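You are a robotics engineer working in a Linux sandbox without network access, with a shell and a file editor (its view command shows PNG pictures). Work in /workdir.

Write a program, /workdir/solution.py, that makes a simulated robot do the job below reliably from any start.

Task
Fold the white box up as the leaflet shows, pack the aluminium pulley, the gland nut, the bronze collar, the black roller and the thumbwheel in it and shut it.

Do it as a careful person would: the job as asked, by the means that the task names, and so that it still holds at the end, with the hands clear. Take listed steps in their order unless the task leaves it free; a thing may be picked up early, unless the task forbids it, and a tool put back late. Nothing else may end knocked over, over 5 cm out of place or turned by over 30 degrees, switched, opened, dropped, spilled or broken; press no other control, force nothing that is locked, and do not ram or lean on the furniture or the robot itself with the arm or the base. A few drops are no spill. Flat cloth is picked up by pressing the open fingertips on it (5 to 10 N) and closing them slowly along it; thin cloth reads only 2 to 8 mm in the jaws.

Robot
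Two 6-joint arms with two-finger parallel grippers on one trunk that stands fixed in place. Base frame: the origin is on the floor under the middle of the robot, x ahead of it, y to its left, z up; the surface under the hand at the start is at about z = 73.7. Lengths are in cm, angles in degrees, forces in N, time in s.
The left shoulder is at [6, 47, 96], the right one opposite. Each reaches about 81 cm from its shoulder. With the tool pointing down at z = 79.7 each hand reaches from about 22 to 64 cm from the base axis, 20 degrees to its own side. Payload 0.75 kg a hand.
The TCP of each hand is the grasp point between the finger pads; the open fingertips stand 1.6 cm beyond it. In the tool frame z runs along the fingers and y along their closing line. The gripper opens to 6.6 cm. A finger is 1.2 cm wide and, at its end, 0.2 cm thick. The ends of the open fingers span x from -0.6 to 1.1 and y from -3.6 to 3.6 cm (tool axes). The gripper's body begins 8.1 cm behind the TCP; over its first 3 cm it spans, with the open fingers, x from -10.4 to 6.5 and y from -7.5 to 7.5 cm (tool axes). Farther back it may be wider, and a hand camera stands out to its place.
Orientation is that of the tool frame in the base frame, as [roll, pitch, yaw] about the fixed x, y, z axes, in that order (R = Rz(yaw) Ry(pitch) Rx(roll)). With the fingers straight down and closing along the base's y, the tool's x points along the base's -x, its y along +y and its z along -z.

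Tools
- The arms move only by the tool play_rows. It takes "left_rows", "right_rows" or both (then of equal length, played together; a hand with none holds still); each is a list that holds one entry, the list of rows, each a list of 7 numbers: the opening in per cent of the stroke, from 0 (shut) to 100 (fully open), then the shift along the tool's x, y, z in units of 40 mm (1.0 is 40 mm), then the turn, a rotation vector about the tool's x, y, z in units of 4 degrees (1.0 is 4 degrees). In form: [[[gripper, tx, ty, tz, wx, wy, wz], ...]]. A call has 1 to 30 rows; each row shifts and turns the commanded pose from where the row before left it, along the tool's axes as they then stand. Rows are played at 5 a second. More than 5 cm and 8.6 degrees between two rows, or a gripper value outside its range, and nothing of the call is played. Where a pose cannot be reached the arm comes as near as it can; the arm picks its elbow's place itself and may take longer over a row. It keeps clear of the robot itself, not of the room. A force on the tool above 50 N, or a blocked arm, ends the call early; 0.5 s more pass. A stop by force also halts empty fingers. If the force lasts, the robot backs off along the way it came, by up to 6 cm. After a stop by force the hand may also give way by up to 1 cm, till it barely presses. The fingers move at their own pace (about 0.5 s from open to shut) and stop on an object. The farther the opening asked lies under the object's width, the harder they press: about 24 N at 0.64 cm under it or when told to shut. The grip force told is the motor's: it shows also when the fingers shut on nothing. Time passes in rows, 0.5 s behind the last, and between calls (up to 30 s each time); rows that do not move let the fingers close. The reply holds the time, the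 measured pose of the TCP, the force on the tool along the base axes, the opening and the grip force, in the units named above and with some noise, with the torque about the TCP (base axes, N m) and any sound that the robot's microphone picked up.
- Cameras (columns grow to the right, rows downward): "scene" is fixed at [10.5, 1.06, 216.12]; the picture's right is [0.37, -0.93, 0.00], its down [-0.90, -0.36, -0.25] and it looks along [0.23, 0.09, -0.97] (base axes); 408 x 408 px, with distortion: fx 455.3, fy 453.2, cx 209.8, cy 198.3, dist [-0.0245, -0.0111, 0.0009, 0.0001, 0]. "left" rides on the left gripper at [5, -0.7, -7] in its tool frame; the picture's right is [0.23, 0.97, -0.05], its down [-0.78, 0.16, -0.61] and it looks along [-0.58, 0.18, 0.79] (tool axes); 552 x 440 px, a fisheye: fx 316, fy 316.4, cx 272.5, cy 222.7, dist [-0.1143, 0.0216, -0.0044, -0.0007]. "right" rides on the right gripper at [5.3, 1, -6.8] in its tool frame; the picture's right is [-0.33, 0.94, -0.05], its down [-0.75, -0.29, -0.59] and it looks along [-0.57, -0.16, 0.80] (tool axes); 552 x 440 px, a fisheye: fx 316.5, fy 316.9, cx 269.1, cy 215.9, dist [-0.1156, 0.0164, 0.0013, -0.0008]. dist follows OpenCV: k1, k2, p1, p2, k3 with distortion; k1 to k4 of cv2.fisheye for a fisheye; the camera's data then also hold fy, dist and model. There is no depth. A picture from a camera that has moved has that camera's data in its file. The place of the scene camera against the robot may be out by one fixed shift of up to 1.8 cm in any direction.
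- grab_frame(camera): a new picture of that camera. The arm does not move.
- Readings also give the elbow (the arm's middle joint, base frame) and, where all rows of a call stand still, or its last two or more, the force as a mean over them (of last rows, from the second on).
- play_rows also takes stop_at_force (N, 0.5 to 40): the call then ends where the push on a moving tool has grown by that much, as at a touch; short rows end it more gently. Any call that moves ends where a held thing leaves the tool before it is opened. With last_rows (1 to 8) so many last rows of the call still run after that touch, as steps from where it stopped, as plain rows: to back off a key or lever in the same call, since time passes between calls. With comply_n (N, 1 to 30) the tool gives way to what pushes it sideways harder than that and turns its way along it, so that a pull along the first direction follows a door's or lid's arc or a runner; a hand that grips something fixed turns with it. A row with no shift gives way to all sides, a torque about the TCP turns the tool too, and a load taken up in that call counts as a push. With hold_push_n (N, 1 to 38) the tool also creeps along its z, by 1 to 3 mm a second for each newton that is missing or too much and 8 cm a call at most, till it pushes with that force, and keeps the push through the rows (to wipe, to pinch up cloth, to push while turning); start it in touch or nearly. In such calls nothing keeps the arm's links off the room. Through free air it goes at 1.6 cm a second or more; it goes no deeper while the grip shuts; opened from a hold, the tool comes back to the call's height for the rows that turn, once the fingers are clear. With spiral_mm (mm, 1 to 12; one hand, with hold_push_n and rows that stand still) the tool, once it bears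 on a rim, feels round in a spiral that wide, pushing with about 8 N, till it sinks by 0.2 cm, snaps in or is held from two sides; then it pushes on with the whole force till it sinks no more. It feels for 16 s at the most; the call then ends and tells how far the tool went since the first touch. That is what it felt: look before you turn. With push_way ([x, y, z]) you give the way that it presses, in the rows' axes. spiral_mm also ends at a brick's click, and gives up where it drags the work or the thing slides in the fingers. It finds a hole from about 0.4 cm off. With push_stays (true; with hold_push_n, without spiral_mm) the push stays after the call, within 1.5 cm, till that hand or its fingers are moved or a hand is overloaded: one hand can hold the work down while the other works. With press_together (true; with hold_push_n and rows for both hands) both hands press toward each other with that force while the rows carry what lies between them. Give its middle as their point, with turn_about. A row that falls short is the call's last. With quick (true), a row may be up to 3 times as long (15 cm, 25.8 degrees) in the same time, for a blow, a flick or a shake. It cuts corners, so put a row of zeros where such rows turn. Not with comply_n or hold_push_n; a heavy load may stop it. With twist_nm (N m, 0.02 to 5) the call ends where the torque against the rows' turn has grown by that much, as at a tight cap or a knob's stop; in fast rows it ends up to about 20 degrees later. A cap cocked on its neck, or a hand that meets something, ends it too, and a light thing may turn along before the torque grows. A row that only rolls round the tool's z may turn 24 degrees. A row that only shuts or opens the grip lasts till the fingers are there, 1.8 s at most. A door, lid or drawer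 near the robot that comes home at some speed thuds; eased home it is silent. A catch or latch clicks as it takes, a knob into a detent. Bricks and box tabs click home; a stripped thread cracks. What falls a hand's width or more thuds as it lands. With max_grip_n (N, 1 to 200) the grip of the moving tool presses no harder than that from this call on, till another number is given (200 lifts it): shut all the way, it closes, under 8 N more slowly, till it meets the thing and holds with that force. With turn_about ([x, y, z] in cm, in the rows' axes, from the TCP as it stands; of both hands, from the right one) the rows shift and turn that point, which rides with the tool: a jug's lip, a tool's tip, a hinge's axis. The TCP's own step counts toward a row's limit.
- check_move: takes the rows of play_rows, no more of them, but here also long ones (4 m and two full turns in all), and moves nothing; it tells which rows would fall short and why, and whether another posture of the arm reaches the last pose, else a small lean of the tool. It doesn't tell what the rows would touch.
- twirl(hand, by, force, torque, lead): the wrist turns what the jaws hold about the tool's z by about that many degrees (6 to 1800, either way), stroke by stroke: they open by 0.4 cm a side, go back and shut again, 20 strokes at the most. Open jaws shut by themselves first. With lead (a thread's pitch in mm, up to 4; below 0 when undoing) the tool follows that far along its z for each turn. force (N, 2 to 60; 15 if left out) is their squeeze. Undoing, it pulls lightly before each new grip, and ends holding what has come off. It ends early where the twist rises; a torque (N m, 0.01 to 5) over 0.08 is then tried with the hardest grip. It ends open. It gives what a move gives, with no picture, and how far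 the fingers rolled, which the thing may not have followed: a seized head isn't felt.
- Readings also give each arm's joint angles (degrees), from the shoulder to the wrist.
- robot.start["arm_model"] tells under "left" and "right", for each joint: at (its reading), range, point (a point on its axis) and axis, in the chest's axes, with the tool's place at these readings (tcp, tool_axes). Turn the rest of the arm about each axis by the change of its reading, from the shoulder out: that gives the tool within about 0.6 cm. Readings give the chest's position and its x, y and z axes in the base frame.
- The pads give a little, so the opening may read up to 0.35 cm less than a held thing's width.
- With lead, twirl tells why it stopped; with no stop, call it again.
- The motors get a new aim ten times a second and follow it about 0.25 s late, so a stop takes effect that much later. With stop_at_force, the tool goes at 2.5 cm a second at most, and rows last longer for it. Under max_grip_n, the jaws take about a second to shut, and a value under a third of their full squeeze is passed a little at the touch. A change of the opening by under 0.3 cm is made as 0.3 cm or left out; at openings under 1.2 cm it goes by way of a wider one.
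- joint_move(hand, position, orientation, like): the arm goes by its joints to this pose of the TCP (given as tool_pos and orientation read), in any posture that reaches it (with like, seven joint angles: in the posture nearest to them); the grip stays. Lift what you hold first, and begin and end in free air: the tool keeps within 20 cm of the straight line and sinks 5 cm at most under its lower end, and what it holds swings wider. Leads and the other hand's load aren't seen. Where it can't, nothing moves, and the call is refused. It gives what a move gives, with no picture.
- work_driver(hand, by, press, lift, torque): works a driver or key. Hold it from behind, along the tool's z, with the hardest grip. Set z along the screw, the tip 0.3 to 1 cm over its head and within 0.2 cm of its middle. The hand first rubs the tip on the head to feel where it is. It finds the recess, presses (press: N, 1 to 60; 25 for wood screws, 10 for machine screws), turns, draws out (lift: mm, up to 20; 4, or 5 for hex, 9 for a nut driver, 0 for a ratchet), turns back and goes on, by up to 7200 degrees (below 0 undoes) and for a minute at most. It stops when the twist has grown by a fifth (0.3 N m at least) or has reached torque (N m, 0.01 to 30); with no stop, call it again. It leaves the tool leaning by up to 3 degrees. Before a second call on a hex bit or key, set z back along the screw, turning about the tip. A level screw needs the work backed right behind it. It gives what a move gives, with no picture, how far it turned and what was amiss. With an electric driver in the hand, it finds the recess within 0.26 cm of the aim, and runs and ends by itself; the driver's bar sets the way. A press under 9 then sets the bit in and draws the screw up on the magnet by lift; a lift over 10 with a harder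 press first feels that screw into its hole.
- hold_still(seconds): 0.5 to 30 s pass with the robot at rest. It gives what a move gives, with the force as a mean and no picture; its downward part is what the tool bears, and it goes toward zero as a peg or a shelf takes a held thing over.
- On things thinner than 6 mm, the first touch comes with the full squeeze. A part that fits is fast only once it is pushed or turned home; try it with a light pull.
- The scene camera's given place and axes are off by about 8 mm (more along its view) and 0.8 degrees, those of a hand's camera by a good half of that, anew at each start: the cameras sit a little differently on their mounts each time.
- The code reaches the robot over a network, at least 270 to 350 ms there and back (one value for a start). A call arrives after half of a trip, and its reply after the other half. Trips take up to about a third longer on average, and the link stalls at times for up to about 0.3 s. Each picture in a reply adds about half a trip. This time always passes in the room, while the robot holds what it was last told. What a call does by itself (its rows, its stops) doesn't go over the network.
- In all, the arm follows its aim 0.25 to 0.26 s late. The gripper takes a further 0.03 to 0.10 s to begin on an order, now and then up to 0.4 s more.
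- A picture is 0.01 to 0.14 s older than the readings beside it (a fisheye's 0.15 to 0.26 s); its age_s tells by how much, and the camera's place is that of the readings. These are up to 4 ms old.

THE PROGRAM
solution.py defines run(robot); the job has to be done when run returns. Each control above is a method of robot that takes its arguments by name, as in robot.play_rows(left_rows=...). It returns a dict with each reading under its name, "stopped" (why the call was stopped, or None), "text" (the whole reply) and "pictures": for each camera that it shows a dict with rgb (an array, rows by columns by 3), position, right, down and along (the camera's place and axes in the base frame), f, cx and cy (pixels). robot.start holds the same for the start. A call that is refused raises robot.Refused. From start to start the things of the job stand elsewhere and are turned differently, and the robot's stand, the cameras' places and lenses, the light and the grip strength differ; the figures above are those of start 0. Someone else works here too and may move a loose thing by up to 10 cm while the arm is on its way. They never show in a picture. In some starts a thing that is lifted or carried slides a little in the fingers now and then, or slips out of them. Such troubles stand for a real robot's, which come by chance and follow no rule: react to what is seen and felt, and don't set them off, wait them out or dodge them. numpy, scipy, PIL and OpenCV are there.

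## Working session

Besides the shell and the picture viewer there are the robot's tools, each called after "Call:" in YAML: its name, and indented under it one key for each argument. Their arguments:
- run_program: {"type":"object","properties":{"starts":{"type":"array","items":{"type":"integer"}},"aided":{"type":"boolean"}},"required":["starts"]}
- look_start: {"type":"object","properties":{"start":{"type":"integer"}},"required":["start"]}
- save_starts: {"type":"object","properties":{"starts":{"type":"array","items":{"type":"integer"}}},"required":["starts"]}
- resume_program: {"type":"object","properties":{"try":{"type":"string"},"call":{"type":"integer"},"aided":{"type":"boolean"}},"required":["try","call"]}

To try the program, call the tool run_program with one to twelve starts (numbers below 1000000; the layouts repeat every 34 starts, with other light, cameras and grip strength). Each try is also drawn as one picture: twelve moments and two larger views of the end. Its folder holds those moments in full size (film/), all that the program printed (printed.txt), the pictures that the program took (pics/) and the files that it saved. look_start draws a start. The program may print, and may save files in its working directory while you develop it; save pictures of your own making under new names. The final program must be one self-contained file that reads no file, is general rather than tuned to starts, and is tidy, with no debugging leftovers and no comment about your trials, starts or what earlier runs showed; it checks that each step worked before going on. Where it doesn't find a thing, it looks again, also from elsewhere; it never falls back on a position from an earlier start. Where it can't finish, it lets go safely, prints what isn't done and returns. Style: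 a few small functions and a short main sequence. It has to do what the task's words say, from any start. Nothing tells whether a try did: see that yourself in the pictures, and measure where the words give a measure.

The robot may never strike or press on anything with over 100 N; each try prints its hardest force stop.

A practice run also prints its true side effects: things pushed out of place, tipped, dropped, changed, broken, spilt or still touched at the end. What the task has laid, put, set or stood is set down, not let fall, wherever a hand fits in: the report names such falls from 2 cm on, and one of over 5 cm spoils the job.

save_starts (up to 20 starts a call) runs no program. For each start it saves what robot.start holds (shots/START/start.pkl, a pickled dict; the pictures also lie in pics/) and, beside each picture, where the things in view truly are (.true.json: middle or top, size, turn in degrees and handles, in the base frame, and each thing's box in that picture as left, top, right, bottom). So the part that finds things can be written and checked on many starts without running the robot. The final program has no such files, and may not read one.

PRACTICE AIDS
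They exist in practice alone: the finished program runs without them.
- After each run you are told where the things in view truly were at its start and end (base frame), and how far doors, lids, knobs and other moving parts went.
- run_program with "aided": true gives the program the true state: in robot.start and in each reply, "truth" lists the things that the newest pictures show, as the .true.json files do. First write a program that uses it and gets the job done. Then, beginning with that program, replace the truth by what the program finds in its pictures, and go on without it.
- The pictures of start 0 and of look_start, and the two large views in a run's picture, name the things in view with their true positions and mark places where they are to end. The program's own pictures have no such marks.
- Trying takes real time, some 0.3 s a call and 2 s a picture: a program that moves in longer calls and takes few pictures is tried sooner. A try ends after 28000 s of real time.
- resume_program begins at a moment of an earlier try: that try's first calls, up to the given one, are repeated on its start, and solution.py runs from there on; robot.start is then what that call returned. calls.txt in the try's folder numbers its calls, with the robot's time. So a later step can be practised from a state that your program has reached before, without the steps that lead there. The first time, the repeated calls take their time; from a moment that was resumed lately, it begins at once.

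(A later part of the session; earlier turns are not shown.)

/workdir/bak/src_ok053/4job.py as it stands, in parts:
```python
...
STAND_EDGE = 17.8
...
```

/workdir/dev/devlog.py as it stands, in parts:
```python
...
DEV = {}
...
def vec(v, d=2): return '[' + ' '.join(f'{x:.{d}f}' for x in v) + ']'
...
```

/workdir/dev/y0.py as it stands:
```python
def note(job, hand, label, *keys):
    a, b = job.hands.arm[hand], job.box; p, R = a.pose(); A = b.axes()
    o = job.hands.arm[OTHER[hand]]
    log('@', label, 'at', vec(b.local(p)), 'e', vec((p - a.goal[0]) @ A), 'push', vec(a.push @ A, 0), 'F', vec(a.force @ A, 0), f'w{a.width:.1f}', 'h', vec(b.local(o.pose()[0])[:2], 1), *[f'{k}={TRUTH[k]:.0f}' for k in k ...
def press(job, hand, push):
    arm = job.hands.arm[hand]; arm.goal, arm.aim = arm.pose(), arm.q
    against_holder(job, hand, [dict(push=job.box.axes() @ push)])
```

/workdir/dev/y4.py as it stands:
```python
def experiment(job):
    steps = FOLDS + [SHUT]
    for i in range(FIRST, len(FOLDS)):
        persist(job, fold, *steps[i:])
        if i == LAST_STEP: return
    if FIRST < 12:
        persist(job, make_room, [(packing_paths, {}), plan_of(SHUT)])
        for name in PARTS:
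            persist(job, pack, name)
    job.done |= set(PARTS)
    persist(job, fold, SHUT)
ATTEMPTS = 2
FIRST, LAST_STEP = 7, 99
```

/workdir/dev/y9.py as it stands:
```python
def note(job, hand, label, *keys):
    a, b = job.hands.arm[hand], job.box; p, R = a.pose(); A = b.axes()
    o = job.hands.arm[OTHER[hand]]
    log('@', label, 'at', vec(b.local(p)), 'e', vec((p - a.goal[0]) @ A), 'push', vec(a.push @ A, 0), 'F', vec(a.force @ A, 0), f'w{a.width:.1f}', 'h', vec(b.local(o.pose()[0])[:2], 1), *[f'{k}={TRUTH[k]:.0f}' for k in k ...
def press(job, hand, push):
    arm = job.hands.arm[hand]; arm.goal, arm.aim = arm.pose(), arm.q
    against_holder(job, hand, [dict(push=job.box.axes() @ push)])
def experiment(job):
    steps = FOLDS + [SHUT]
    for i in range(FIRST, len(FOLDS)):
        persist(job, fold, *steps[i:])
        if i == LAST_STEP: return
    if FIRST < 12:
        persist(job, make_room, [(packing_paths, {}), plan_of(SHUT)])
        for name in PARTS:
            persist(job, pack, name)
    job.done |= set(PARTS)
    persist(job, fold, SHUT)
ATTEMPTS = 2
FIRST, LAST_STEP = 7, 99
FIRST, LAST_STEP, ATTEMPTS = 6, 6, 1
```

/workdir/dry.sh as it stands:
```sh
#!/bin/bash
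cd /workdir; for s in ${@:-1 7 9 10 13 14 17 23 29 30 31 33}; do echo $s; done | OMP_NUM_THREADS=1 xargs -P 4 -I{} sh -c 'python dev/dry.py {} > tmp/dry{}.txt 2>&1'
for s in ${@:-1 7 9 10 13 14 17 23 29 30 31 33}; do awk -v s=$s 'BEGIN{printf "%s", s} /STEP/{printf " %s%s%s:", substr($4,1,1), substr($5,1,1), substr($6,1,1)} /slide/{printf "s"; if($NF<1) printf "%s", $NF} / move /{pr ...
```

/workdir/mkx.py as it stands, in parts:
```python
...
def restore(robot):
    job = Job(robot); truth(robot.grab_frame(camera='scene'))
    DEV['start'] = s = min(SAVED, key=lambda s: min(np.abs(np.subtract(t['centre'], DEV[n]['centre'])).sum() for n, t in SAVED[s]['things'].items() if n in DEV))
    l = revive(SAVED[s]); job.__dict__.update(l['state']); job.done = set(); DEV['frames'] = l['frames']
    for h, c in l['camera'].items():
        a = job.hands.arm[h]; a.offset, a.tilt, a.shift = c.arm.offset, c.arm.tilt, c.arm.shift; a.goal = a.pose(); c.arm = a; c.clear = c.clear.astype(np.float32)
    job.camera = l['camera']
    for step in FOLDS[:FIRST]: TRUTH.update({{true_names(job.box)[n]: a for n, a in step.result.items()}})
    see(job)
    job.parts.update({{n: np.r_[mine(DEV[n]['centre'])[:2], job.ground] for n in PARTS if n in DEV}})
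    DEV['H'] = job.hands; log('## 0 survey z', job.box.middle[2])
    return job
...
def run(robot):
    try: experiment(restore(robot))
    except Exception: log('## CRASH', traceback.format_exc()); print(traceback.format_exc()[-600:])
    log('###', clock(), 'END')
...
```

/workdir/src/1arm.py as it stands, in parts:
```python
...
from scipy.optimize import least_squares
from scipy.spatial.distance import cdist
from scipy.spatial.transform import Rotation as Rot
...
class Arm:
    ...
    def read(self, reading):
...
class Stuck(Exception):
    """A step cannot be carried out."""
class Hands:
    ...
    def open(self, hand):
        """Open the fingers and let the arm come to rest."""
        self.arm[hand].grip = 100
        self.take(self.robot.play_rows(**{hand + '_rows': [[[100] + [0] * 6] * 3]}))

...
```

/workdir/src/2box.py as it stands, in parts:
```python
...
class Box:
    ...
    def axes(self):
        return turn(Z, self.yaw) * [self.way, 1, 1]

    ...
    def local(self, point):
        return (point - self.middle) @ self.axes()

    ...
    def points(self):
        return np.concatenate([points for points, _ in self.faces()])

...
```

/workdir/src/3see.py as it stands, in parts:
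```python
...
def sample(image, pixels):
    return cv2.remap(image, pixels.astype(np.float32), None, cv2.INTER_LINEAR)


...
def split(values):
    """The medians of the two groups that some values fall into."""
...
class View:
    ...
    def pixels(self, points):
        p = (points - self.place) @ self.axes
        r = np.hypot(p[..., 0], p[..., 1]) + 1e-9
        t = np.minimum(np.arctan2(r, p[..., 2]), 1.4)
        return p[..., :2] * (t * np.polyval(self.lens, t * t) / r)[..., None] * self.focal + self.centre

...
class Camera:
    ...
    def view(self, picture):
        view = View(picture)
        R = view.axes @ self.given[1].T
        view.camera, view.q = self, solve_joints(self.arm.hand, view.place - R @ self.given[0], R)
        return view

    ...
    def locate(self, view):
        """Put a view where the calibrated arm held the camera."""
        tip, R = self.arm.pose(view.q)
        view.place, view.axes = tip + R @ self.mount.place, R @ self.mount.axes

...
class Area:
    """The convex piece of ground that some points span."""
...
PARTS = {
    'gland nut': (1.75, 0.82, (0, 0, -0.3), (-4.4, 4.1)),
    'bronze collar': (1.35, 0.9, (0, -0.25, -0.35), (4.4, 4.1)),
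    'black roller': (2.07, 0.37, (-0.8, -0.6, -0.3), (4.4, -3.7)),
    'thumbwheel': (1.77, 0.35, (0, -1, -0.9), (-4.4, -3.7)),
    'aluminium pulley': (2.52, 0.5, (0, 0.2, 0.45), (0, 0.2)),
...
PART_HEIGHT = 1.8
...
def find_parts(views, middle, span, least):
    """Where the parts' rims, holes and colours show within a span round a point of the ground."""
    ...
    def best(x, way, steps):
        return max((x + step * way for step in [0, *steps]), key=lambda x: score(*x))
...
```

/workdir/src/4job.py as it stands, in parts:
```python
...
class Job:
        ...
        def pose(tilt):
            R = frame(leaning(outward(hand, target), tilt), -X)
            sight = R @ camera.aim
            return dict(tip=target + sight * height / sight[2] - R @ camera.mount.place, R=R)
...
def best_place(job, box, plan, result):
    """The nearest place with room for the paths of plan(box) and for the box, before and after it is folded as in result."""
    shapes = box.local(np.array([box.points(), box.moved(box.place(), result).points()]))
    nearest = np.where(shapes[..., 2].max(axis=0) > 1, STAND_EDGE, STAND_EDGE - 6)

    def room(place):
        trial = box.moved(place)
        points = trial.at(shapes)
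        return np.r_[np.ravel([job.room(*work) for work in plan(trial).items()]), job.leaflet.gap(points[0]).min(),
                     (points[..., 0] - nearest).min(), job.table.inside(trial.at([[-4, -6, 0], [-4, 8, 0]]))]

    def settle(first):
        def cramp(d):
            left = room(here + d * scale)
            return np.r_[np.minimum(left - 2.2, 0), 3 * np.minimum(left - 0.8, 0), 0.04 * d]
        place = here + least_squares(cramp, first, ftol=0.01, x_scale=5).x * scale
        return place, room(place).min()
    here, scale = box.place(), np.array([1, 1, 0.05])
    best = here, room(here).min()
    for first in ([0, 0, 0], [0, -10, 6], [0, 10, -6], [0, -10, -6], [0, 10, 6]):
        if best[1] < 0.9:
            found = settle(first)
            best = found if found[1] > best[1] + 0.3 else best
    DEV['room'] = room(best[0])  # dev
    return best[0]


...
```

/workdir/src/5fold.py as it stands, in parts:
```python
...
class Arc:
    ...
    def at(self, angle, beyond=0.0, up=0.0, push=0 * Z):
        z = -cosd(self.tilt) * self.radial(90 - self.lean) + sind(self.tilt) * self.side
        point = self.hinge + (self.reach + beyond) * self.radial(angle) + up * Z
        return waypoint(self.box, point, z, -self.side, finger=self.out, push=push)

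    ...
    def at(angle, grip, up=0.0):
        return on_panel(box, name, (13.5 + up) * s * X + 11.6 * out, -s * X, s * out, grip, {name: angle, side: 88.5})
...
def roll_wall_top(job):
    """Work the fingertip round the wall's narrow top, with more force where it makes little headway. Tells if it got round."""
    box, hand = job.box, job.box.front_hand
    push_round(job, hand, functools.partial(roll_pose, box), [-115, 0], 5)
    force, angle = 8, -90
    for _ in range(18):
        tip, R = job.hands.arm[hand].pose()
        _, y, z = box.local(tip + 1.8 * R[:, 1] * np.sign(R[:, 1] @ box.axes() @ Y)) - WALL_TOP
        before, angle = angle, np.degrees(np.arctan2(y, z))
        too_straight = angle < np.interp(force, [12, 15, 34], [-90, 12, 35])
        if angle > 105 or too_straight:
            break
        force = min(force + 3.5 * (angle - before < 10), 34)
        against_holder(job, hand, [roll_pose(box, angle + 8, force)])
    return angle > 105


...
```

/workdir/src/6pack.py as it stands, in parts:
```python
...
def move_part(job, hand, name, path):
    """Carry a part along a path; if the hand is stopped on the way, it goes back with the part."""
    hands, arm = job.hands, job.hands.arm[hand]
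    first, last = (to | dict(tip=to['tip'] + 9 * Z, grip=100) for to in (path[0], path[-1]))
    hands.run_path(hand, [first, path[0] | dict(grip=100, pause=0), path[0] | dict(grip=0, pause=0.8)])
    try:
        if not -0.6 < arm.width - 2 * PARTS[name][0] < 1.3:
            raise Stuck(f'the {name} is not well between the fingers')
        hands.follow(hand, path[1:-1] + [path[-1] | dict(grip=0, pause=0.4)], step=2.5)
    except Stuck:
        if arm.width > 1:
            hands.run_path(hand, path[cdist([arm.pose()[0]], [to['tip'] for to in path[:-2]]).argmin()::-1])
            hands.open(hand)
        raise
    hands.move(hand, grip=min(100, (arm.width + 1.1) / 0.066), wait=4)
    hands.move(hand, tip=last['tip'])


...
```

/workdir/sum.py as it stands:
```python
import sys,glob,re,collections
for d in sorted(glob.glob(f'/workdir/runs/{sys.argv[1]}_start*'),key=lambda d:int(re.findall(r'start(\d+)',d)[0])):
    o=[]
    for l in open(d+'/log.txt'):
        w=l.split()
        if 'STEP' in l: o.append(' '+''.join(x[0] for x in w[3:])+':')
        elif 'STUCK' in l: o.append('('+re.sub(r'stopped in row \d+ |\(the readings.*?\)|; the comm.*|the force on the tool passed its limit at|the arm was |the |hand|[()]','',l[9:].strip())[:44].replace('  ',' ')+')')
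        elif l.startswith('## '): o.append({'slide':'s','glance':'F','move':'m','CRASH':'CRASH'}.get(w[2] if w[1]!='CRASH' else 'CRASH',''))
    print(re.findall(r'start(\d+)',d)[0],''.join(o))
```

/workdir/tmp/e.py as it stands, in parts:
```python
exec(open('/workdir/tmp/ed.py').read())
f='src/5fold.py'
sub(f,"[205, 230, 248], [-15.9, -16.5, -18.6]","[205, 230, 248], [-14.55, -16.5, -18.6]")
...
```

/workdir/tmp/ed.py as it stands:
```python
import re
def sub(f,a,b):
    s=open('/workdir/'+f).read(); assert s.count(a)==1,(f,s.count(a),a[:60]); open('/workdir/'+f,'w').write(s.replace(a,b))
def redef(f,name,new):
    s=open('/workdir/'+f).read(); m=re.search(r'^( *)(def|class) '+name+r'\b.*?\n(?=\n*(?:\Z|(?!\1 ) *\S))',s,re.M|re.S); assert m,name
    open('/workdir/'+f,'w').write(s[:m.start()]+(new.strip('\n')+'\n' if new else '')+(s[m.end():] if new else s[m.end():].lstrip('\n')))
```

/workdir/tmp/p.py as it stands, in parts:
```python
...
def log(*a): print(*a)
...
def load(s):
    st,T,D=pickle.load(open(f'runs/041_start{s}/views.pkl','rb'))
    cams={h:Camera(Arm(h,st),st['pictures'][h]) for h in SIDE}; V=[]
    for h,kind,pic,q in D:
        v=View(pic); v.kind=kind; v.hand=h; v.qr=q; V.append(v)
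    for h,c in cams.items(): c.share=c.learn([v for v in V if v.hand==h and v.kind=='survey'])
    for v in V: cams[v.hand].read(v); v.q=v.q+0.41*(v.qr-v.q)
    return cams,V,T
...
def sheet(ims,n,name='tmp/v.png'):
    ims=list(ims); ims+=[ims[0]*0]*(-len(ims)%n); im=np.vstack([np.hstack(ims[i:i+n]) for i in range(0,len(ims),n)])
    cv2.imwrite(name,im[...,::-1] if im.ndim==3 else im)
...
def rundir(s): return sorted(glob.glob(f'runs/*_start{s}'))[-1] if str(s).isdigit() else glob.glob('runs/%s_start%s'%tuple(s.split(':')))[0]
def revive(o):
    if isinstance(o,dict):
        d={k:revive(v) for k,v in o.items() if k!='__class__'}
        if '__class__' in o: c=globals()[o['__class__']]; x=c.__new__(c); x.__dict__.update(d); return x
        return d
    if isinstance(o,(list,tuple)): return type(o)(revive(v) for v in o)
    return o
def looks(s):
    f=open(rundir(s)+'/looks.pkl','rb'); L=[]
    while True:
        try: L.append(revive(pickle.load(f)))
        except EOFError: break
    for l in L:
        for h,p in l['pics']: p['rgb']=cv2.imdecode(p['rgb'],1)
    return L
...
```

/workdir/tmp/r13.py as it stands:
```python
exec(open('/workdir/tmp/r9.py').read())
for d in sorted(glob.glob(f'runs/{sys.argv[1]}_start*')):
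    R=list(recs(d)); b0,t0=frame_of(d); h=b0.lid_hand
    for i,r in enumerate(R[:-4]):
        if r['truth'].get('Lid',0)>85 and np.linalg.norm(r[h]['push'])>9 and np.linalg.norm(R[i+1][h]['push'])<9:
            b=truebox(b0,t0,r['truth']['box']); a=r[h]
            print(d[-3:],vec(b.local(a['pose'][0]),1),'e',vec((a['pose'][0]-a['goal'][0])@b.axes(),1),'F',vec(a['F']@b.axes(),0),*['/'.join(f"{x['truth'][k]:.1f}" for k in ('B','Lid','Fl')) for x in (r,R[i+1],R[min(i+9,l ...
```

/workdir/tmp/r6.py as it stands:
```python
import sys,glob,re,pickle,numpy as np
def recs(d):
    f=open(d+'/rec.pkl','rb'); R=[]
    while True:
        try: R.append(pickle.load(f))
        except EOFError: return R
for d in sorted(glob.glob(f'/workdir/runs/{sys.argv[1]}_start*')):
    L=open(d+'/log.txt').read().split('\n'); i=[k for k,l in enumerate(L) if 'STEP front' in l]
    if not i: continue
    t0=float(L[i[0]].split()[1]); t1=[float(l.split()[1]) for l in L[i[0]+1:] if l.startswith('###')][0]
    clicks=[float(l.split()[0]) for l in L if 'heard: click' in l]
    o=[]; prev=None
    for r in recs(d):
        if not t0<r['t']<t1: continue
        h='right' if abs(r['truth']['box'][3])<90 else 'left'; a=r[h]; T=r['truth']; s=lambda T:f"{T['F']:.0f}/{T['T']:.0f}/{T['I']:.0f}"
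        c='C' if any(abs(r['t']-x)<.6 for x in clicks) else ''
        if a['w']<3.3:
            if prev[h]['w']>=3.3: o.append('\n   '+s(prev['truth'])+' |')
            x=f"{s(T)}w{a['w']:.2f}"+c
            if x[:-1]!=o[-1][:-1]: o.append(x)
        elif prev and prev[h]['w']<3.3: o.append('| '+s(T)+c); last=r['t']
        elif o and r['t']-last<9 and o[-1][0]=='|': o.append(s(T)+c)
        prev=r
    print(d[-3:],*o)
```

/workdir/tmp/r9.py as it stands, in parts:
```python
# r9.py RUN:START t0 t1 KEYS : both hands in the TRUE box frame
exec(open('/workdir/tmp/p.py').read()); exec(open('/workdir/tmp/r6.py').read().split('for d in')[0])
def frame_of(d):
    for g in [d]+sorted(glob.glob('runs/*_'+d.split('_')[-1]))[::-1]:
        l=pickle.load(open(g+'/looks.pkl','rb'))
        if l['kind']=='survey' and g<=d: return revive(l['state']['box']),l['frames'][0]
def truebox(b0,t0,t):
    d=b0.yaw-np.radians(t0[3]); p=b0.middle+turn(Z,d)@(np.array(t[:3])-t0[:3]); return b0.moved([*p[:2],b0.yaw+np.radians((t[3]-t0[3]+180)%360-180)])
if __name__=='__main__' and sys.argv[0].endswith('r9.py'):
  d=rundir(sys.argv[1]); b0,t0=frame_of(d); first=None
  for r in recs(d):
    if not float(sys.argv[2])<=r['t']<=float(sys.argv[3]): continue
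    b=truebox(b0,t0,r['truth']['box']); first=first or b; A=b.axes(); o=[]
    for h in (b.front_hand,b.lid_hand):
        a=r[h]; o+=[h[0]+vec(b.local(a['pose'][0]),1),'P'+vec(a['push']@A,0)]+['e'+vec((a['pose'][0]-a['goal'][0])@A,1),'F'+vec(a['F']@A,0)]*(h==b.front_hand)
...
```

```bash
cd /workdir && cat > tmp/e1.py <<'E'
from ed import *
F='src/5fold.py'
sub(F,"if angle > 105 or too_straight:","if too_straight or angle > (90 if force < 20 else 105):")
sub(F,"    return angle > 105","    return angle > 86")
E
cd tmp && python e1.py && cd .. && sed -i "s/print(traceback.format_exc()\[-600:\])/print(traceback.format_exc()[-120:])/" mkx.py && cat dev/y0.py dev/y4.py > dev/y9.py && echo 'FIRST, LAST_STEP, ATTEMPTS = 6, 99, 2' >> dev/y9.py && python mkx.py dev/y9.py 121 122
```

```text
(no output)
```

Call:
resume_program:
  try: "057_start122"
  call: 304
  aided: true

```text
start 122: the program ran to its end; ended at 1277 s after 316 calls; force stops 0; side effects: none; picture: runs/061_start122/film.png
truly, at the start (base frame, cm): white box middle [40.8, -1.2, 73.4], turned 6.0 degrees; aluminium pulley middle [61.4, -15.9, 74.1], turned -131.0 degrees; white box inside top [40.8, -1.1, 73.5], turned 6.0 degrees; gland nut middle [63.2, 35.4, 74.1], turned 80.0 degrees; bronze collar middle [38.9, 42.7, 74.2], turned 12.0 degrees; black roller middle [41.6, -28.3, 74.1], turned -86.0 degrees; thumbwheel middle [29.5, -25.7, 74.1], turned -51.0 degrees; white box left front ear middle [29.3, -13.3, 73.4], turned to -0.0 degrees (shut 90.0, open 0.0); white box front wall middle [41.9, -11.9, 73.4], turned to -0.0 degrees (shut 90.0, open 0.0); white box wall top middle [42.2, -14.8, 73.4], turned to -0.0 degrees (shut 90.0, open 0.0); white box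 inner wall middle [42.5, -17.6, 73.4], turned to -0.0 degrees (shut 90.0, open 0.0); white box left side middle [28.2, -2.6, 73.4], turned to 0.0 degrees (shut 90.0, open 0.0); white box left lid wing middle [27.0, 18.7, 73.4], turned to 0.0 degrees (shut 90.0, open 0.0); white box left back ear middle [27.1, 8.0, 73.4], turned to 0.0 degrees (shut 90.0, open 0.0); white box lid middle [38.6, 19.6, 73.4], turned to 0.0 degrees (shut 90.0, open 0.0); white box back wall middle [39.7, 9.4, 73.4], turned to -0.0 degrees (shut 90.0, open 0.0)
truly, at the end (base frame, cm): white box middle [33.1, 2.8, 73.4], turned -5.0 degrees; white box inside top [33.2, 3.0, 73.5], turned -5.0 degrees; white box back wall middle [33.9, 11.0, 76.0], turned to 87.7 degrees (shut 90.0, open 0.0)
truly, parts that move: white box left front ear turns from 90 (shut) to 0 (open) degrees: -0 at the start, -0 to 90.1 on the way, 89.6 at the end; white box front wall turns from 90 (shut) to 0 (open) degrees: -0 at the start, -0 to 90.6 on the way, 89.5 at the end; white box wall top turns from 90 (shut) to 0 (open) degrees: -0 at the start, -0 to 97.5 on the way, 80 at the end; white box inner wall turns from 90 (shut) to 0 (open) degrees: -0 at the start, -0 to 110.1 on the way, 99 at the end; white box left side turns from 90 (shut) to 0 (open) degrees: 0 at the start, 0 to 90.2 on the way, 90 at the end; white box left lid wing turns from 90 (shut) to 0 (open) degrees: 0 at the start, 0 to 155.2 on the way, 90.7 at the end; white box left back ear turns from 90 (shut) to 0 (open) degrees: 0 at the start, 0 to 90 on the way, 89.5 at the end; white box lid turns from 90 (shut) to 0 (open) degrees: 0 at the start, -0.2 to 94.8 on the way, 94.8 at the end
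```

```bash
cd /workdir && python sum.py 061; python tmp/r13.py 061 2>&1 | tail -1; cp -r src bak/src_061; for s in 112 113 114 115 116 117 118 119 120 123; do grep -h '^##.* part ' runs/057_start$s/log.txt | awk -v s=$s 'BEGIN{printf "%s", s} {printf " %s %s %s", $4,$5,$6} END{print ""}'; done | cut -c1-330; grep -h '^##.* \(look\|glance\)' runs/057_start*/log.txt | grep -o 'err\[[^]]*\]' | tr -d 'er[]' | awk '{d=sqrt($1*$1+$2*$2); if(d>0.6||$3>2||$3<-2) print}' | head -20 | tr '\n' ';'
```

```text
122  fw:F bw:sF fw:F nw:F f:sFs N:m C:m R:m T:m P:m l:F
122 [0.0 5.7 4.3] e [-0.2 -0.0 -0.3] F [6 -9 -2] 87.7/94.8/85.0 87.7/94.8/85.0 87.7/94.8/85.0 w 90.8 90.5
112 pulley[32 34]e[-0.0 -0.0] nut[36 -21]e[-0.0 -0.1] nut[42 -36]e[0.0 -0.1] collar[33 43]e[0.1 -0.1] roller[52 -26]e[-0.1 -0.1] thumbwheel[52 -33]e[-0.1 -0.1] pulley[28 56]e[-0.1 -0.2]
113 nut[55 38]e[-0.0 -0.1] thumbwheel[29 -25]e[0.1 -0.1] nut[62 44]e[-0.1 -0.1] collar[41 -36]e[0.2 -0.2] roller[68 -24]e[-0.2 -0.2] roller[68 -24]e[-0.2 -0.2] roller[62 -24]e[-0.0 -0.2] thumbwheel[40 -44]e[0.1 -0.3] pulley[48 42]e[0.0 -0.1]
114 roller[28 -32]e[-0.1 0.1] pulley[35 -40]e[-0.0 0.3] nut[42 -44]e[0.0 0.4] collar[36 37]e[-0.1 -0.0] roller[46 -52]e[0.1 0.3] thumbwheel[58 34]e[-0.3 -0.2] pulley[53 -46]e[0.1 0.3]
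115 pulley[37 -31]e[0.0 0.1] nut[52 29]e[-0.0 0.0] collar[46 37]e[0.2 0.1] nut[60 34]e[0.0 0.2] collar[54 44]e[0.1 0.1] roller[72 -26]e[0.1 0.1] roller[72 -26]e[-0.0 0.1] roller[64 -30]e[0.1 0.1] thumbwheel[66 -39]e[0.0 0.1] pulley[42 -44]e[-0.1 0.2]
116 pulley[38 -41]e[-0.0 0.2] collar[47 27]e[-0.0 0.1] nut[64 -32]e[0.1 0.1] collar[50 34]e[-0.0 0.0] roller[56 40]e[-0.2 -0.0] thumbwheel[73 -41]e[0.1 0.2] thumbwheel[73 -41]e[0.1 0.2] thumbwheel[66 -40]e[0.0 0.1] pulley[48 -56]e[-0.0 0.2]
117 collar[50 34]e[0.0 0.0] nut[28 -46]e[-0.0 0.0] collar[56 42]e[-0.0 0.1] roller[63 39]e[0.1 0.1] thumbwheel[38 -37]e[0.0 0.1] pulley[48 -41]e[-0.1 0.1]
118 nut[32 -31]e[-0.1 0.1] collar[54 -29]e[0.1 0.1] thumbwheel[40 36]e[0.1 -0.1] nut[32 -42]e[0.0 0.2] collar[56 -36]e[0.2 0.0] roller[64 10]e[-0.1 0.0] roller[64 10]e[-0.1 0.0] roller[58 16]e[-0.1 0.1] thumbwheel[50 48]e[-0.1 0.0] pulley[40 -34]e[-0.0 0.1]
119 collar[47 -25]e[0.1 -0.2] nut[34 -28]e[0.0 -0.1] pulley[61 25]e[0.1 -0.1] roller[27 34]e[0.0 -0.1] nut[34 -38]e[0.0 -0.1] collar[50 -34]e[0.1 0.0] roller[28 58]e[0.1 0.0] thumbwheel[29 -28]e[-0.0 -0.0] pulley[64 36]e[0.1 0.0]
120 thumbwheel[53 -29]e[-0.1 0.0] collar[55 22]e[0.2 -0.2] nut[52 -41]e[-0.0 0.2] collar[60 36]e[0.2 -0.1] roller[43 -38]e[-0.0 0.0] thumbwheel[60 -38]e[0.0 0.1] pulley[50 44]e[0.2 -0.1]
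123 collar[65 24]e[0.1 -0.1] nut[57 42]e[-0.0 0.0] collar[66 38]e[0.2 -0.1] roller[40 -35]e[-0.0 0.1] thumbwheel[58 -42]e[-0.2 0.2] pulley[47 -43]e[-0.1 0.2]
-0.2 -0.2 2.2;
```

```bash
cd /workdir && sed -n '228,330p' src/3see.py
```

```text
class Area:
    """The convex piece of ground that some points span."""

    def __init__(self, points):
        self.hull = cv2.convexHull(points[:, :2].astype(np.float32))

    def inside(self, points):
        return np.array([cv2.pointPolygonTest(self.hull, (p[0], p[1]), True) for p in points])


def find_table(views, box):
    r, g, b = mosaic(views, level(box.middle[2]), lambda colours: colours + 1).transpose(2, 0, 1) - 1
    wood = (np.abs(r - g) < 0.12) & (np.abs(g - b) < 0.2) & (g > -0.6) & (GRID[..., 0] < 85)
    return Area(GRID[cv2.morphologyEx(wood.astype(np.uint8), cv2.MORPH_OPEN, disc(8)) > 0])


# For each part: the radii of its top face's rim and of its hole, its colour against the wood, and its seat in the box.
PARTS = {
    'gland nut': (1.75, 0.82, (0, 0, -0.3), (-4.4, 4.1)),
    'bronze collar': (1.35, 0.9, (0, -0.25, -0.35), (4.4, 4.1)),
    'black roller': (2.07, 0.37, (-0.8, -0.6, -0.3), (4.4, -3.7)),
    'thumbwheel': (1.77, 0.35, (0, -1, -0.9), (-4.4, -3.7)),
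    'aluminium pulley': (2.52, 0.5, (0, 0.2, 0.45), (0, 0.2)),
}
PART_HEIGHT = 1.8


def with_edges(colours):
    """Colours followed by their edges, which are vectors at twice the edge's direction."""
    dy, dx = np.gradient(colours, axis=(0, 1))
    edges = np.sum((dx + 1j * dy) ** 2, axis=2)
    edges /= cv2.dilate(np.abs(edges), disc(1)) + 0.005
    return np.dstack([colours, edges.real, edges.imag])


def find_parts(views, middle, span, least):
    """Where the parts' rims, holes and colours show within a span round a point of the ground."""
    x, y = np.meshgrid(*[np.arange(-s - 3, s + 3, 0.15) for s in span])
    points = middle + level(PART_HEIGHT, np.dstack([x, y]))
    picture, offsets = mosaic(views, points, with_edges), np.add.outer(*np.outer([1j, 1], np.arange(-20, 21) * 0.15)) + 1e-9

    def ring(radius):
        weight = np.exp(-((np.abs(offsets) - radius) / 0.12) ** 2)
        return weight / weight.sum()

    def roundness(radius):
        kernel = ring(radius) * offsets / offsets.conj()
        return np.maximum(cv2.filter2D(picture[..., 3], -1, kernel.real) + cv2.filter2D(picture[..., 4], -1, kernel.imag), 0)

    def score(outer, hole, colour, _):
        off = cv2.filter2D(picture[..., :3], -1, ring((outer + hole) / 2)) - colour
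        return np.cbrt(roundness(outer) ** 2 * roundness(hole)) / (1 + 2 * off.var(axis=2) + 0.3 * off.mean(axis=2) ** 2)
    scores, found = np.array([score(*part) for part in PARTS.values()]), {}
    DEV['scores'] = scores.copy(), points, roundness  # dev
    while scores.max() > least:
        k, i, j = np.unravel_index(scores.argmax(), scores.shape)
        found[list(PARTS)[k]] = points[i, j] - PART_HEIGHT * Z
        scores[k] = scores[:, np.hypot(x - x[i, j], y - y[i, j]) < 3] = 0
    return found


def track(views, leaflet, box, loose=(), doubtful=()):
    """The box moved, and its loose panels turned, till its silhouettes cover the most card and the least else."""
    cards = [view.card * (1 - leaflet.mask(view)) for view in views]
    names = list(dict.fromkeys([*doubtful, *loose]))
    place, angles = box.place(), np.array([box.fold[name] for name in names])

    def posed(x):
        return box.moved(place + x[:3] * [1, 1, 0.06], zip(names, angles + 8 * x[3:]))

    @functools.cache
    def score(*x):
        trial = posed(np.array(x))
        faces, cuts = list(trial.faces()), trial.cuts()
        return sum(card[view.silhouette(faces) > 0].sum() + 25 * sample(view.cut, view.pixels(cuts[None])).sum()
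                   for view, card in zip(views, cards)) - 10 * np.abs(x).sum()

    def best(x, way, steps):
        return max((x + step * way for step in [0, *steps]), key=lambda x: score(*x))
    ways = list(np.eye(3 + len(names)))
    ways += [ways[3 + names.index(PANELS[name][0])] - 1.25 * way for name, way in zip(names, ways[3:]) if PANELS[name][0] in names]
    x = 0 * ways[0]
    for step in [2] * 3 + [1, 1, 0.5, 0.5, 0.25, 0.25, 0.25, 0.125, 0.125, 0.0625, 0.0625]:
        for i, way in enumerate(ways):
            if step == 2 and 3 <= i < 3 + len(doubtful):
                x = best(x, way, (np.arange(-48, 113, 4) - angles[i - 3]) / 8 - x[i])
            x = best(x, way, [-step, step] if step < 2 else [-4, -2, 2, 4])
    return posed(x), score(*x)
```

```bash
cd /workdir && cat > tmp/e1.py <<'E'
from ed import *
J='src/4job.py'; P='src/6pack.py'
sub(J,'''STAND_EDGE, STAND_EDGE - 6)
''','''STAND_EDGE, STAND_EDGE - 6)
    on_table = [[-9.5 if result.get('lid', 0) > 80 else -4, y, 0] for y in (-6, 8)]
''')
sub(J,"trial.at([[-4, -6, 0], [-4, 8, 0]])","trial.at(on_table)")
sub(P,'''pause=0.4)], step=2.5)
''','''pause=0.4)], step=2.5)
        if arm.pose()[0][2] - arm.goal[0][2] > PART_HEIGHT + 0.5:
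            raise Stuck(f'the {name} does not come down in its place')
''')
E
cd tmp && python e1.py && cd .. && ./dry.sh | awk '{printf "%s %s %s; ", $1, $(NF-1), $NF}'; grep -A1 'STEP lid' tmp/dry[0-9]*.txt | grep slide | cut -c5-
```

```text
1 l: 1072; 7 l:s-1.0s 1214; 9 l:s 1174; 10 l:s 1121; 13 l:s-1.4s 1239; 14 l:s-0.9s0.6s 1258; 17 l: 1119; 23 l: 1154; 29 l: 1130; 30 l: 1220; 31 l:s-4.0s-0.6s0.6s 1285; 33 l: 1139; dry10.txt-## 1042 slide [38.9 2.3 -11.9] room 2.1
dry13.txt-## 1134 slide [35.2 11.8 10.0] room -1.4
dry14.txt-## 1139 slide [41.4 5.3 188.4] room -0.9
dry31.txt-## 1144 slide [35.4 -6.9 192.1] room -4.0
dry7.txt-## 1110 slide [34.8 -4.9 -5.0] room -1.0
dry9.txt-## 1094 slide [35.3 -2.6 -4.1] room 1.3
```

```bash
cd /workdir && cat > tmp/e1.py <<'E'
from ed import *
S='src/3see.py'
sub('src/1arm.py',"from scipy.spatial.distance","from scipy.spatial import ConvexHull\nfrom scipy.spatial.distance")
sub(S,"self.hull = cv2.convexHull(points[:, :2].astype(np.float32))","self.sides = ConvexHull(points[:, :2]).equations")
sub(S,"return np.array([cv2.pointPolygonTest(self.hull, (p[0], p[1]), True) for p in points])","return -(np.array(points)[:, :2] @ self.sides[:, :2].T + self.sides[:, 2]).max(axis=1)")
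sub('mkx.py',"    job.camera = l['camera']\n","    job.camera = l['camera']\n    if hasattr(job.table, 'hull'): job.table = Area(job.table.hull[:, 0])\n")
E
cd tmp && python e1.py && cd .. && rm tmp/lay*.pkl && ./dry.sh | awk '{printf "%s %s %s; ", $1, $(NF-1), $NF}'; grep -A1 'STEP lid' tmp/dry[0-9]*.txt | grep slide | cut -c5-; grep -l 'STUCK' tmp/dry[0-9]*.txt; grep 'room \(-\|0\)' tmp/dry[0-9]*.txt
```

```text
1(eError: Did yo); 7(eError: Did yo); 9(eError: Did yo); 10(eError: Did yo); 13(eError: Did yo); 14(eError: Did yo); 17(eError: Did yo); 23(eError: Did yo); 29(eError: Did yo); 30(eError: Did yo); 31(eError: Did yo); 33(eError: Did yo); 
```

```bash
cd /workdir && tail -8 tmp/dry1.txt | cut -c1-200; sed -n '9,194p' src/3see.py
```

```text
  File "<string>", line 12, in load
  File "src/3see.py", line 148, in read
    self.locate(view)
    ~~~~~~~~~~~^^^^^^
  File "src/3see.py", line 143, in locate
    tip, R = self.arm.pose(view.q)
                           ^^^^^^
AttributeError: 'View' object has no attribute 'q'. Did you mean: 'qr'?

def level(z, grid=GRID):
    return np.dstack([grid, np.full(grid.shape[:2], z)])


def blur(image, sigma):
    return cv2.GaussianBlur(image.astype(np.float32), (0, 0), sigma)


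def disc(radius):
    return cv2.getStructuringElement(cv2.MORPH_ELLIPSE, (2 * radius + 1,) * 2)


def sample(image, pixels):
    return cv2.remap(image, pixels.astype(np.float32), None, cv2.INTER_LINEAR)


def fill(shape, polygons):
    mask = np.zeros(shape[:2], np.uint8)
    for polygon in polygons:
        cv2.fillPoly(mask, [np.round(polygon * 16).astype(np.int32)], 1, shift=4)
    return mask


def strokes(lines, step):
    """Short pieces, as pairs of points, spread along some lines."""
    return np.array([[a + (b - a) * t, a + (b - a) * (t + 0.01)] for a, b in np.array(lines, float)
                     for n in [int(np.linalg.norm(b - a) / step)] for t in (np.arange(n) + 0.5) / max(n, 1)])


def split(values):
    """The medians of the two groups that some values fall into."""
    low, high = np.percentile(values, [5, 80])
    for _ in range(5):
        middle = (low + high) / 2
        low, high = np.median(values[values <= middle]), np.median(values[values >= middle])
    return low, high


class View:
    """A fisheye picture and where it was taken from."""

    def __init__(self, picture):
        self.rgb, self.place = blur(picture['rgb'], 0.7), np.array(picture['position'])
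        self.axes = Rot.from_matrix(np.column_stack([picture[k] for k in ('right', 'down', 'along')])).as_matrix()
        self.focal, self.centre = (picture['f'], picture['fy']), (picture['cx'], picture['cy'])
        self.lens = [*picture['dist'][::-1], 1]
        self.light, self.grey = self.rgb[..., :2].max(axis=2) + 3, self.rgb[..., 2] + 3
        self.tint = np.log(self.light / self.grey)

    def pixels(self, points):
        p = (points - self.place) @ self.axes
        r = np.hypot(p[..., 0], p[..., 1]) + 1e-9
        t = np.minimum(np.arctan2(r, p[..., 2]), 1.4)
        return p[..., :2] * (t * np.polyval(self.lens, t * t) / r)[..., None] * self.focal + self.centre

    def silhouette(self, faces):
        """The pixels that the white faces of the box cover."""
        faces = [points + HALF_CARD * normal * np.sign(normal @ (self.place - points[0])) for points, normal in faces]
        pixels = self.pixels(np.concatenate(faces))
        return fill(self.card.shape, np.split(pixels, np.cumsum([len(face) for face in faces])[:-1]))

    def edges(self, pieces, reach):
        """Which pieces of an outline have an edge near them, those edges' pixels, and their normals."""
        a, b = self.pixels(pieces).transpose(1, 0, 2)
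        normal = (b - a)[:, ::-1] * [-1, 1] / (np.linalg.norm(b - a, axis=1)[:, None] + 1e-9)
        steps = np.arange(-reach - 2, reach + 2.1, 0.5)
        across = a[:, None] + normal[:, None] * steps[:, None]
        grey, card = sample(self.grey, across), sample(self.card, across)
        drop = np.maximum(grey[:, 3:-5] - grey[:, 5:-3], 0)
        score = drop * (card[:, :-8] > 0.3) * (card[:, 8:] < -0.3)
        weight = drop ** 2 * (np.abs(np.arange(drop.shape[1]) - score.argmax(axis=1)[:, None]) <= 3) + 1e-9
        found = score.max(axis=1) > 4
        return found, (a + normal * (weight @ steps[4:-4] / weight.sum(axis=1))[:, None])[found], normal[found]


def align(views, arrange, values, reaches):
    """Fit the values with which arrange(values) lays an outline on the edges in the views."""
    for reach in reaches:
        pieces = arrange(values)
        edges = [view.edges(pieces, reach) for view in views]

        def misfit(x):
            points = arrange(x)[:, 0]
            return np.concatenate([np.sum((view.pixels(points[found]) - edge) * normal, axis=1)
                                   for view, (found, edge, normal) in zip(views, edges)])
        miss, unity = misfit(values), np.eye(len(values))
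        slope, step = np.array([misfit(values + 0.001 * e) - miss for e in unity]) / 0.001, 0 * values
        for _ in range(8):
            weighted = slope / ((reach / 5) ** 2 + (miss + step @ slope) ** 2) / 2
            step = -np.linalg.solve(weighted @ slope.T + unity, weighted @ miss + values)
        values = values + step
    miss = misfit(values)
    DEV['miss'] = miss, edges  # dev
    return values, np.mean(np.abs(np.append(miss, 9)) < 1.5)


class Camera:
    """A hand's camera: how it sits behind the fingers, and what card and wood look like to it."""

    def __init__(self, arm, picture):
        self.arm, self.mount = arm, View(picture)
        tip, R = arm.pose()
        self.given = self.mount.place, self.mount.axes = (self.mount.place - tip) @ R, R.T @ self.mount.axes
        self.aim = unit(self.mount.axes @ [0, -sind(35), cosd(35)] - 1.5 * unit(self.mount.place))

    def view(self, picture):
        view = View(picture)
        R = view.axes @ self.given[1].T
        view.camera, view.q = self, solve_joints(self.arm.hand, view.place - R @ self.given[0], R)
        return view

    def learn(self, views):
        """The open fingers are what stays dark in most of the views."""
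        brightest = np.percentile([view.light for view in views], 75, axis=0).astype(np.float32)
        dark, bright = split(brightest[::4, ::4])
        fingers = np.sign(0.6 * dark + 0.4 * bright - brightest)
        self.clear = cv2.erode((fingers < 0).astype(np.float32), disc(3))
        self.bright = bright
        self.card, self.wood = split(np.concatenate([v.tint[v.light > 0.5 * bright][::7] for v in views]))
        self.wood_rgb = np.median(np.concatenate([v.rgb[(v.light > 0.5 * bright) & (np.abs(v.tint - self.wood) < 0.05)][::7] for v in views]), axis=0)
        corner, edge = np.array([0.49, self.arm.width / 2, 0]), -0.98 * X
        lines = np.array([[corner + [0.54, 1.36, -2.7], corner + 0.19 * Y], [corner, corner + edge],
                          [corner + edge, corner + edge + [-1.62, 0.45, -4.5]]])
        pieces = strokes(np.r_[lines, lines[:, ::-1] * [1, -1, 1]], 0.15)
        self.mount.grey, self.mount.card = -brightest, fingers

        def arrange(x):
            self.mount.place, self.mount.axes = self.given[0] + 0.4 * x[:3], rotmat(0.006 * x[3:]) @ self.given[1]
            return pieces
        return align([self.mount], arrange, np.zeros(6), (25, 20, 12, 8, 4, 3))[1]

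    def locate(self, view):
        """Put a view where the calibrated arm held the camera."""
        tip, R = self.arm.pose(view.q)
        view.place, view.axes = tip + R @ self.mount.place, R @ self.mount.axes

    def read(self, view):
        """Mark each pixel from 1 (card) through 0 (unknown) to -1 (something else), and the card's dark cut edges."""
        self.locate(view)
        clear = self.clear * (1 - fill(self.clear.shape, [view.pixels(STAND)]))
        white = np.clip(((self.card + self.wood) / 2 - view.tint) * 4 / (self.wood - self.card), -1, 1)
        lit = np.clip((view.light / self.bright - np.where(white > 0, 0.35, 0.15)) * 10, 0, 1)
        view.card = (white * lit * clear).astype(np.float32)
        darker = 1 - view.light / cv2.morphologyEx(view.light, cv2.MORPH_CLOSE, disc(4))
        view.cut = blur(np.clip(darker / 0.15 - 0.6, 0, 1) * clear, 1.5)
        return view


def match(maps, shape, border, yaws, leeway):
    """The place (x, y, yaw) at which a shape lies on card and its border off card in some maps of the table."""
    best = []
    for yaw in yaws:
        inner, outer = (fill((161, 161), [np.array(p) @ turn(Z, yaw)[:2, :2].T / CELL + 80]) for p in (shape, border))
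        template = 2.0 * inner - cv2.dilate(inner, disc(6)) * outer
        score = sum(cv2.dilate(s, disc(leeway)) + 0.2 * s for s in (cv2.filter2D(m, -1, template, borderType=0) for m in maps))
        best.append((score.max(), *GRID.reshape(-1, 2)[score.argmax()], yaw))
    return max(best)[1:]


def find_blank(views, height):
    maps = [np.minimum(sample(view.card, view.pixels(level(height))), GRID[..., 0] < 66) for view in views]
    x, y, yaw = match(maps, OUTLINE, mirrored([(40, -40), (40, 40)]), np.radians(np.arange(-90, 270, 6)), 6)
    return Box([x, y, height], yaw)


def calibrate(arms, views, box, errors, reaches):
    """Fit both arms' errors and the blank's place to the blank's outline in the views."""
    outline = np.array([(x, y, HALF_CARD) for x, y in OUTLINE])
    pieces, middle, yaw = strokes(list(zip(outline, np.roll(outline, -1, axis=0))), 0.4), box.middle, box.yaw

    def arrange(x):
        box.middle, box.yaw = middle + 5 * x[:3], yaw + 0.2 * x[3]
        for arm, own in zip(arms, x[4:].reshape(2, -1)):
            arm.adjust(own)
        for view in views:
            view.camera.locate(view)
        return box.middle + pieces @ turn(Z, box.yaw).T
    values, share = align(views, arrange, np.r_[np.zeros(4), errors], reaches)
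    log('   share', share, np.sum([e[0].sum() for e in DEV['miss'][1]]))  # dev
    if share < 0.75:
        arrange(0 * values)
        raise Stuck('the flat box is not to be seen')
    return values[4:]
```

```bash
cd /workdir && sed -i 's/v=View(pic); v.kind/v=cams[h].view(pic); v.kind/' tmp/p.py && ./dry.sh | awk '{printf "%s %s %s; ", $1, $(NF-1), $NF}'; grep -A1 'STEP lid' tmp/dry[0-9]*.txt | grep slide | cut -c5-; grep -l 'STUCK' tmp/dry[0-9]*.txt; grep 'room \(-\|0\)' tmp/dry[0-9]*.txt
```

```text
1 l: 1072; 7 l:s 1190; 9 l:s 1173; 10 l:s 1123; 13 l:s 1215; 14 l:s 1189; 17 l: 1119; 23 l: 1154; 29 l: 1130; 30 l: 1220; 31 l:s 1201; 33 l: 1139; dry10.txt-## 1043 slide [38.0 1.8 0.7] room 2.2
dry13.txt-## 1134 slide [39.7 2.5 5.7] room 2.2
dry14.txt-## 1113 slide [43.0 -1.4 176.3] room 2.2
dry31.txt-## 1124 slide [40.6 -1.2 179.3] room 2.2
dry7.txt-## 1110 slide [37.6 1.2 -1.3] room 2.2
dry9.txt-## 1094 slide [37.1 1.5 -0.9] room 2.2
tmp/dry14.txt:## 880 slide [36.2 -0.9 177.2] room 0.7
```

```bash
cd /workdir && sed -n '34,60p' tmp/p.py | cut -c1-200; cat > tmp/q7.py <<'E'
exec(open('/workdir/tmp/p.py').read())
ims=[]
for d in sorted(glob.glob('runs/057_start*')+glob.glob('runs/054_start*'))[::2]:
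    l=pickle.load(open(d+'/looks.pkl','rb')); leaf=revive(l['state']['leaflet']); cams=revive(l['camera'])
    u,v=np.meshgrid(np.arange(24,-24,-.12),np.arange(33,-1,-.12)); P=leaf.foot+np.dstack([.42*v,u,.906*v])@leaf.axes.T; best=None
    for h,p in l['pics']:
        vw=cams[h].view(dict(p,rgb=cv2.imdecode(p['rgb'],1))); cams[h].locate(vw); px=vw.pixels(P); c=sample(cams[h].clear.astype(np.float32),px).mean()
        if best is None or c>best[0]: best=c,sample(cv2.imdecode(p['rgb'],1),px)
    ims.append(np.clip(best[1]*(235/np.percentile(best[1],90)),0,255).astype(np.uint8))
sheet(ims,4)
E
python tmp/q7.py
```

```text
    return job
LIM=[a+b for a in('w:','h:') for b in 'reach q1 q2 q3 q4 q5 q6 leaf stand'.split()]+['boxleaf','boxstand','tab','tab']

def rundir(s): return sorted(glob.glob(f'runs/*_start{s}'))[-1] if str(s).isdigit() else glob.glob('runs/%s_start%s'%tuple(s.split(':')))[0]
def revive(o):
    if isinstance(o,dict):
        d={k:revive(v) for k,v in o.items() if k!='__class__'}
        if '__class__' in o: c=globals()[o['__class__']]; x=c.__new__(c); x.__dict__.update(d); return x
        return d
    if isinstance(o,(list,tuple)): return type(o)(revive(v) for v in o)
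    return o
def looks(s):
    f=open(rundir(s)+'/looks.pkl','rb'); L=[]
    while True:
        try: L.append(revive(pickle.load(f)))
        except EOFError: break
    for l in L:
        for h,p in l['pics']: p['rgb']=cv2.imdecode(p['rgb'],1)
    return L
def true_names(box):
    a, b = ('near', 'far') if box.way > 0 else ('far', 'near')
    return {n.replace('lid wing', 'wing').replace('lid flap', 'flap').replace('left', a).replace('right', b): k for n, k in SHORT.items()}
def resurvey(l):
    pics=list(l['pics']); job=Job.__new__(Job); job.camera=l['camera']
    class H: arm={h:c.arm for h,c in job.camera.items()}; park=staticmethod(lambda *a:0)
    job.hands=H
    for a in H.arm.values(): a.adjust(np.zeros(11))
```

View /workdir/tmp/v.png

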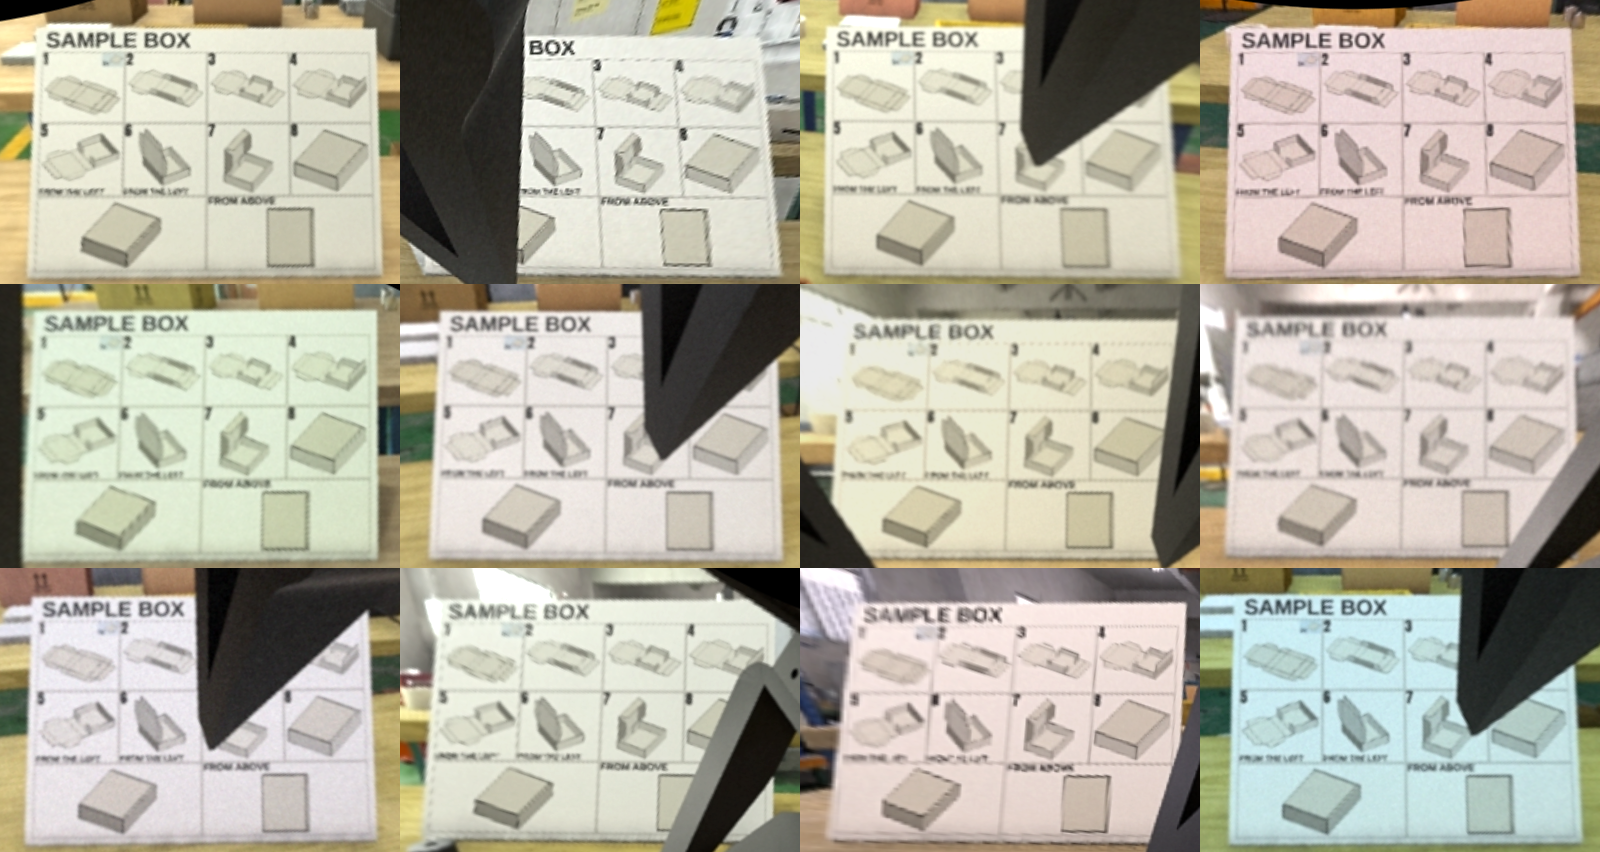

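```bash
cd /workdir && cat > tmp/q8.py <<'E'
exec(open('/workdir/tmp/r9.py').read())
ims=[]
for s in (112,113,114,115,116,117,118,119,120,123):
    L=looks(f'057:{s}'); cams=L[0]['camera']
    for c in cams.values(): c.clear=c.clear.astype(np.float32)
    i=max(i for i,l in enumerate(L) if l['kind']=='part'); l=L[i+1]; box=l['state']['box']
    V=[cams[h].read(cams[h].view(p)) for h,p in l['pics']]
    f=find_parts(V,box.middle,(10,9),0.1); sc=DEV['scores'][0]
    T={x.split('STEP')[1].strip():float(x.split()[1]) for x in open(rundir(f'057:{s}')+'/log.txt') if 'STEP' in x}
    B=max(r['truth']['B'] for r in recs(rundir(f'057:{s}')) if T['back wall']<r['t']<T['far wing'])
    print(s,f'B{B:.0f}',*[f"{n.split()[-1][:3]} {sc[k].max():.2f} "+(vec(box.local(f[n])[:2]-PARTS[n][3],1) if n in f else '-') for k,n in enumerate(PARTS)])
    if len(ims)<4: ims.append(np.vstack([p['rgb'][:300,100:450] for h,p in l['pics']]))
sheet(ims,4)
E
python tmp/q8.py
```

```text
112 B38 nut 0.56 [-0.2 -0.3] col 0.47 [0.2 -0.1] rol 0.56 [-0.1 0.2] thu 0.58 [-0.1 -0.2] pul 0.48 [-0.0 0.3]
113 B37 nut 0.47 [0.1 -0.3] col 0.48 [0.4 -0.2] rol 0.57 [0.2 -0.5] thu 0.45 [0.2 -0.3] pul 0.50 [-0.0 0.1]
114 B36 nut 0.53 [0.2 -0.1] col 0.46 [0.1 0.1] rol 0.56 [0.0 0.3] thu 0.61 [0.1 -0.1] pul 0.62 [0.3 0.4]
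115 B38 nut 0.47 [0.1 0.0] col 0.45 [0.1 0.0] rol 0.58 [-0.2 -0.1] thu 0.43 [0.1 -0.1] pul 0.41 [-0.0 0.1]
116 B80 nut 0.42 [-0.0 0.6] col 0.45 [0.2 0.1] rol 0.52 [-0.1 0.1] thu 0.41 [-0.1 0.1] pul 0.52 [0.0 0.3]
117 B37 nut 0.36 [0.0 -0.3] col 0.34 [0.1 0.3] rol 0.56 [0.0 0.2] thu 0.34 [0.1 -0.3] pul 0.34 [0.2 -0.2]
118 B38 nut 0.51 [0.3 -0.1] col 0.47 [0.2 -0.3] rol 0.58 [-0.1 -0.1] thu 0.57 [-0.1 -0.1] pul 0.54 [0.2 -0.0]
119 B37 nut 0.58 [0.3 -0.3] col 0.55 [0.2 -0.2] rol 0.57 [0.1 0.2] thu 0.63 [0.0 0.1] pul 0.48 [0.2 0.6]
120 B80 nut 0.57 [-0.0 0.2] col 0.49 [0.3 -0.0] rol 0.60 [0.2 0.2] thu 0.60 [0.1 -0.0] pul 0.55 [0.2 0.1]
123 B38 nut 0.53 [-0.0 -0.2] col 0.40 [0.0 0.2] rol 0.60 [-0.2 -0.1] thu 0.62 [-0.1 -0.0] pul 0.45 [-0.3 0.1]
```

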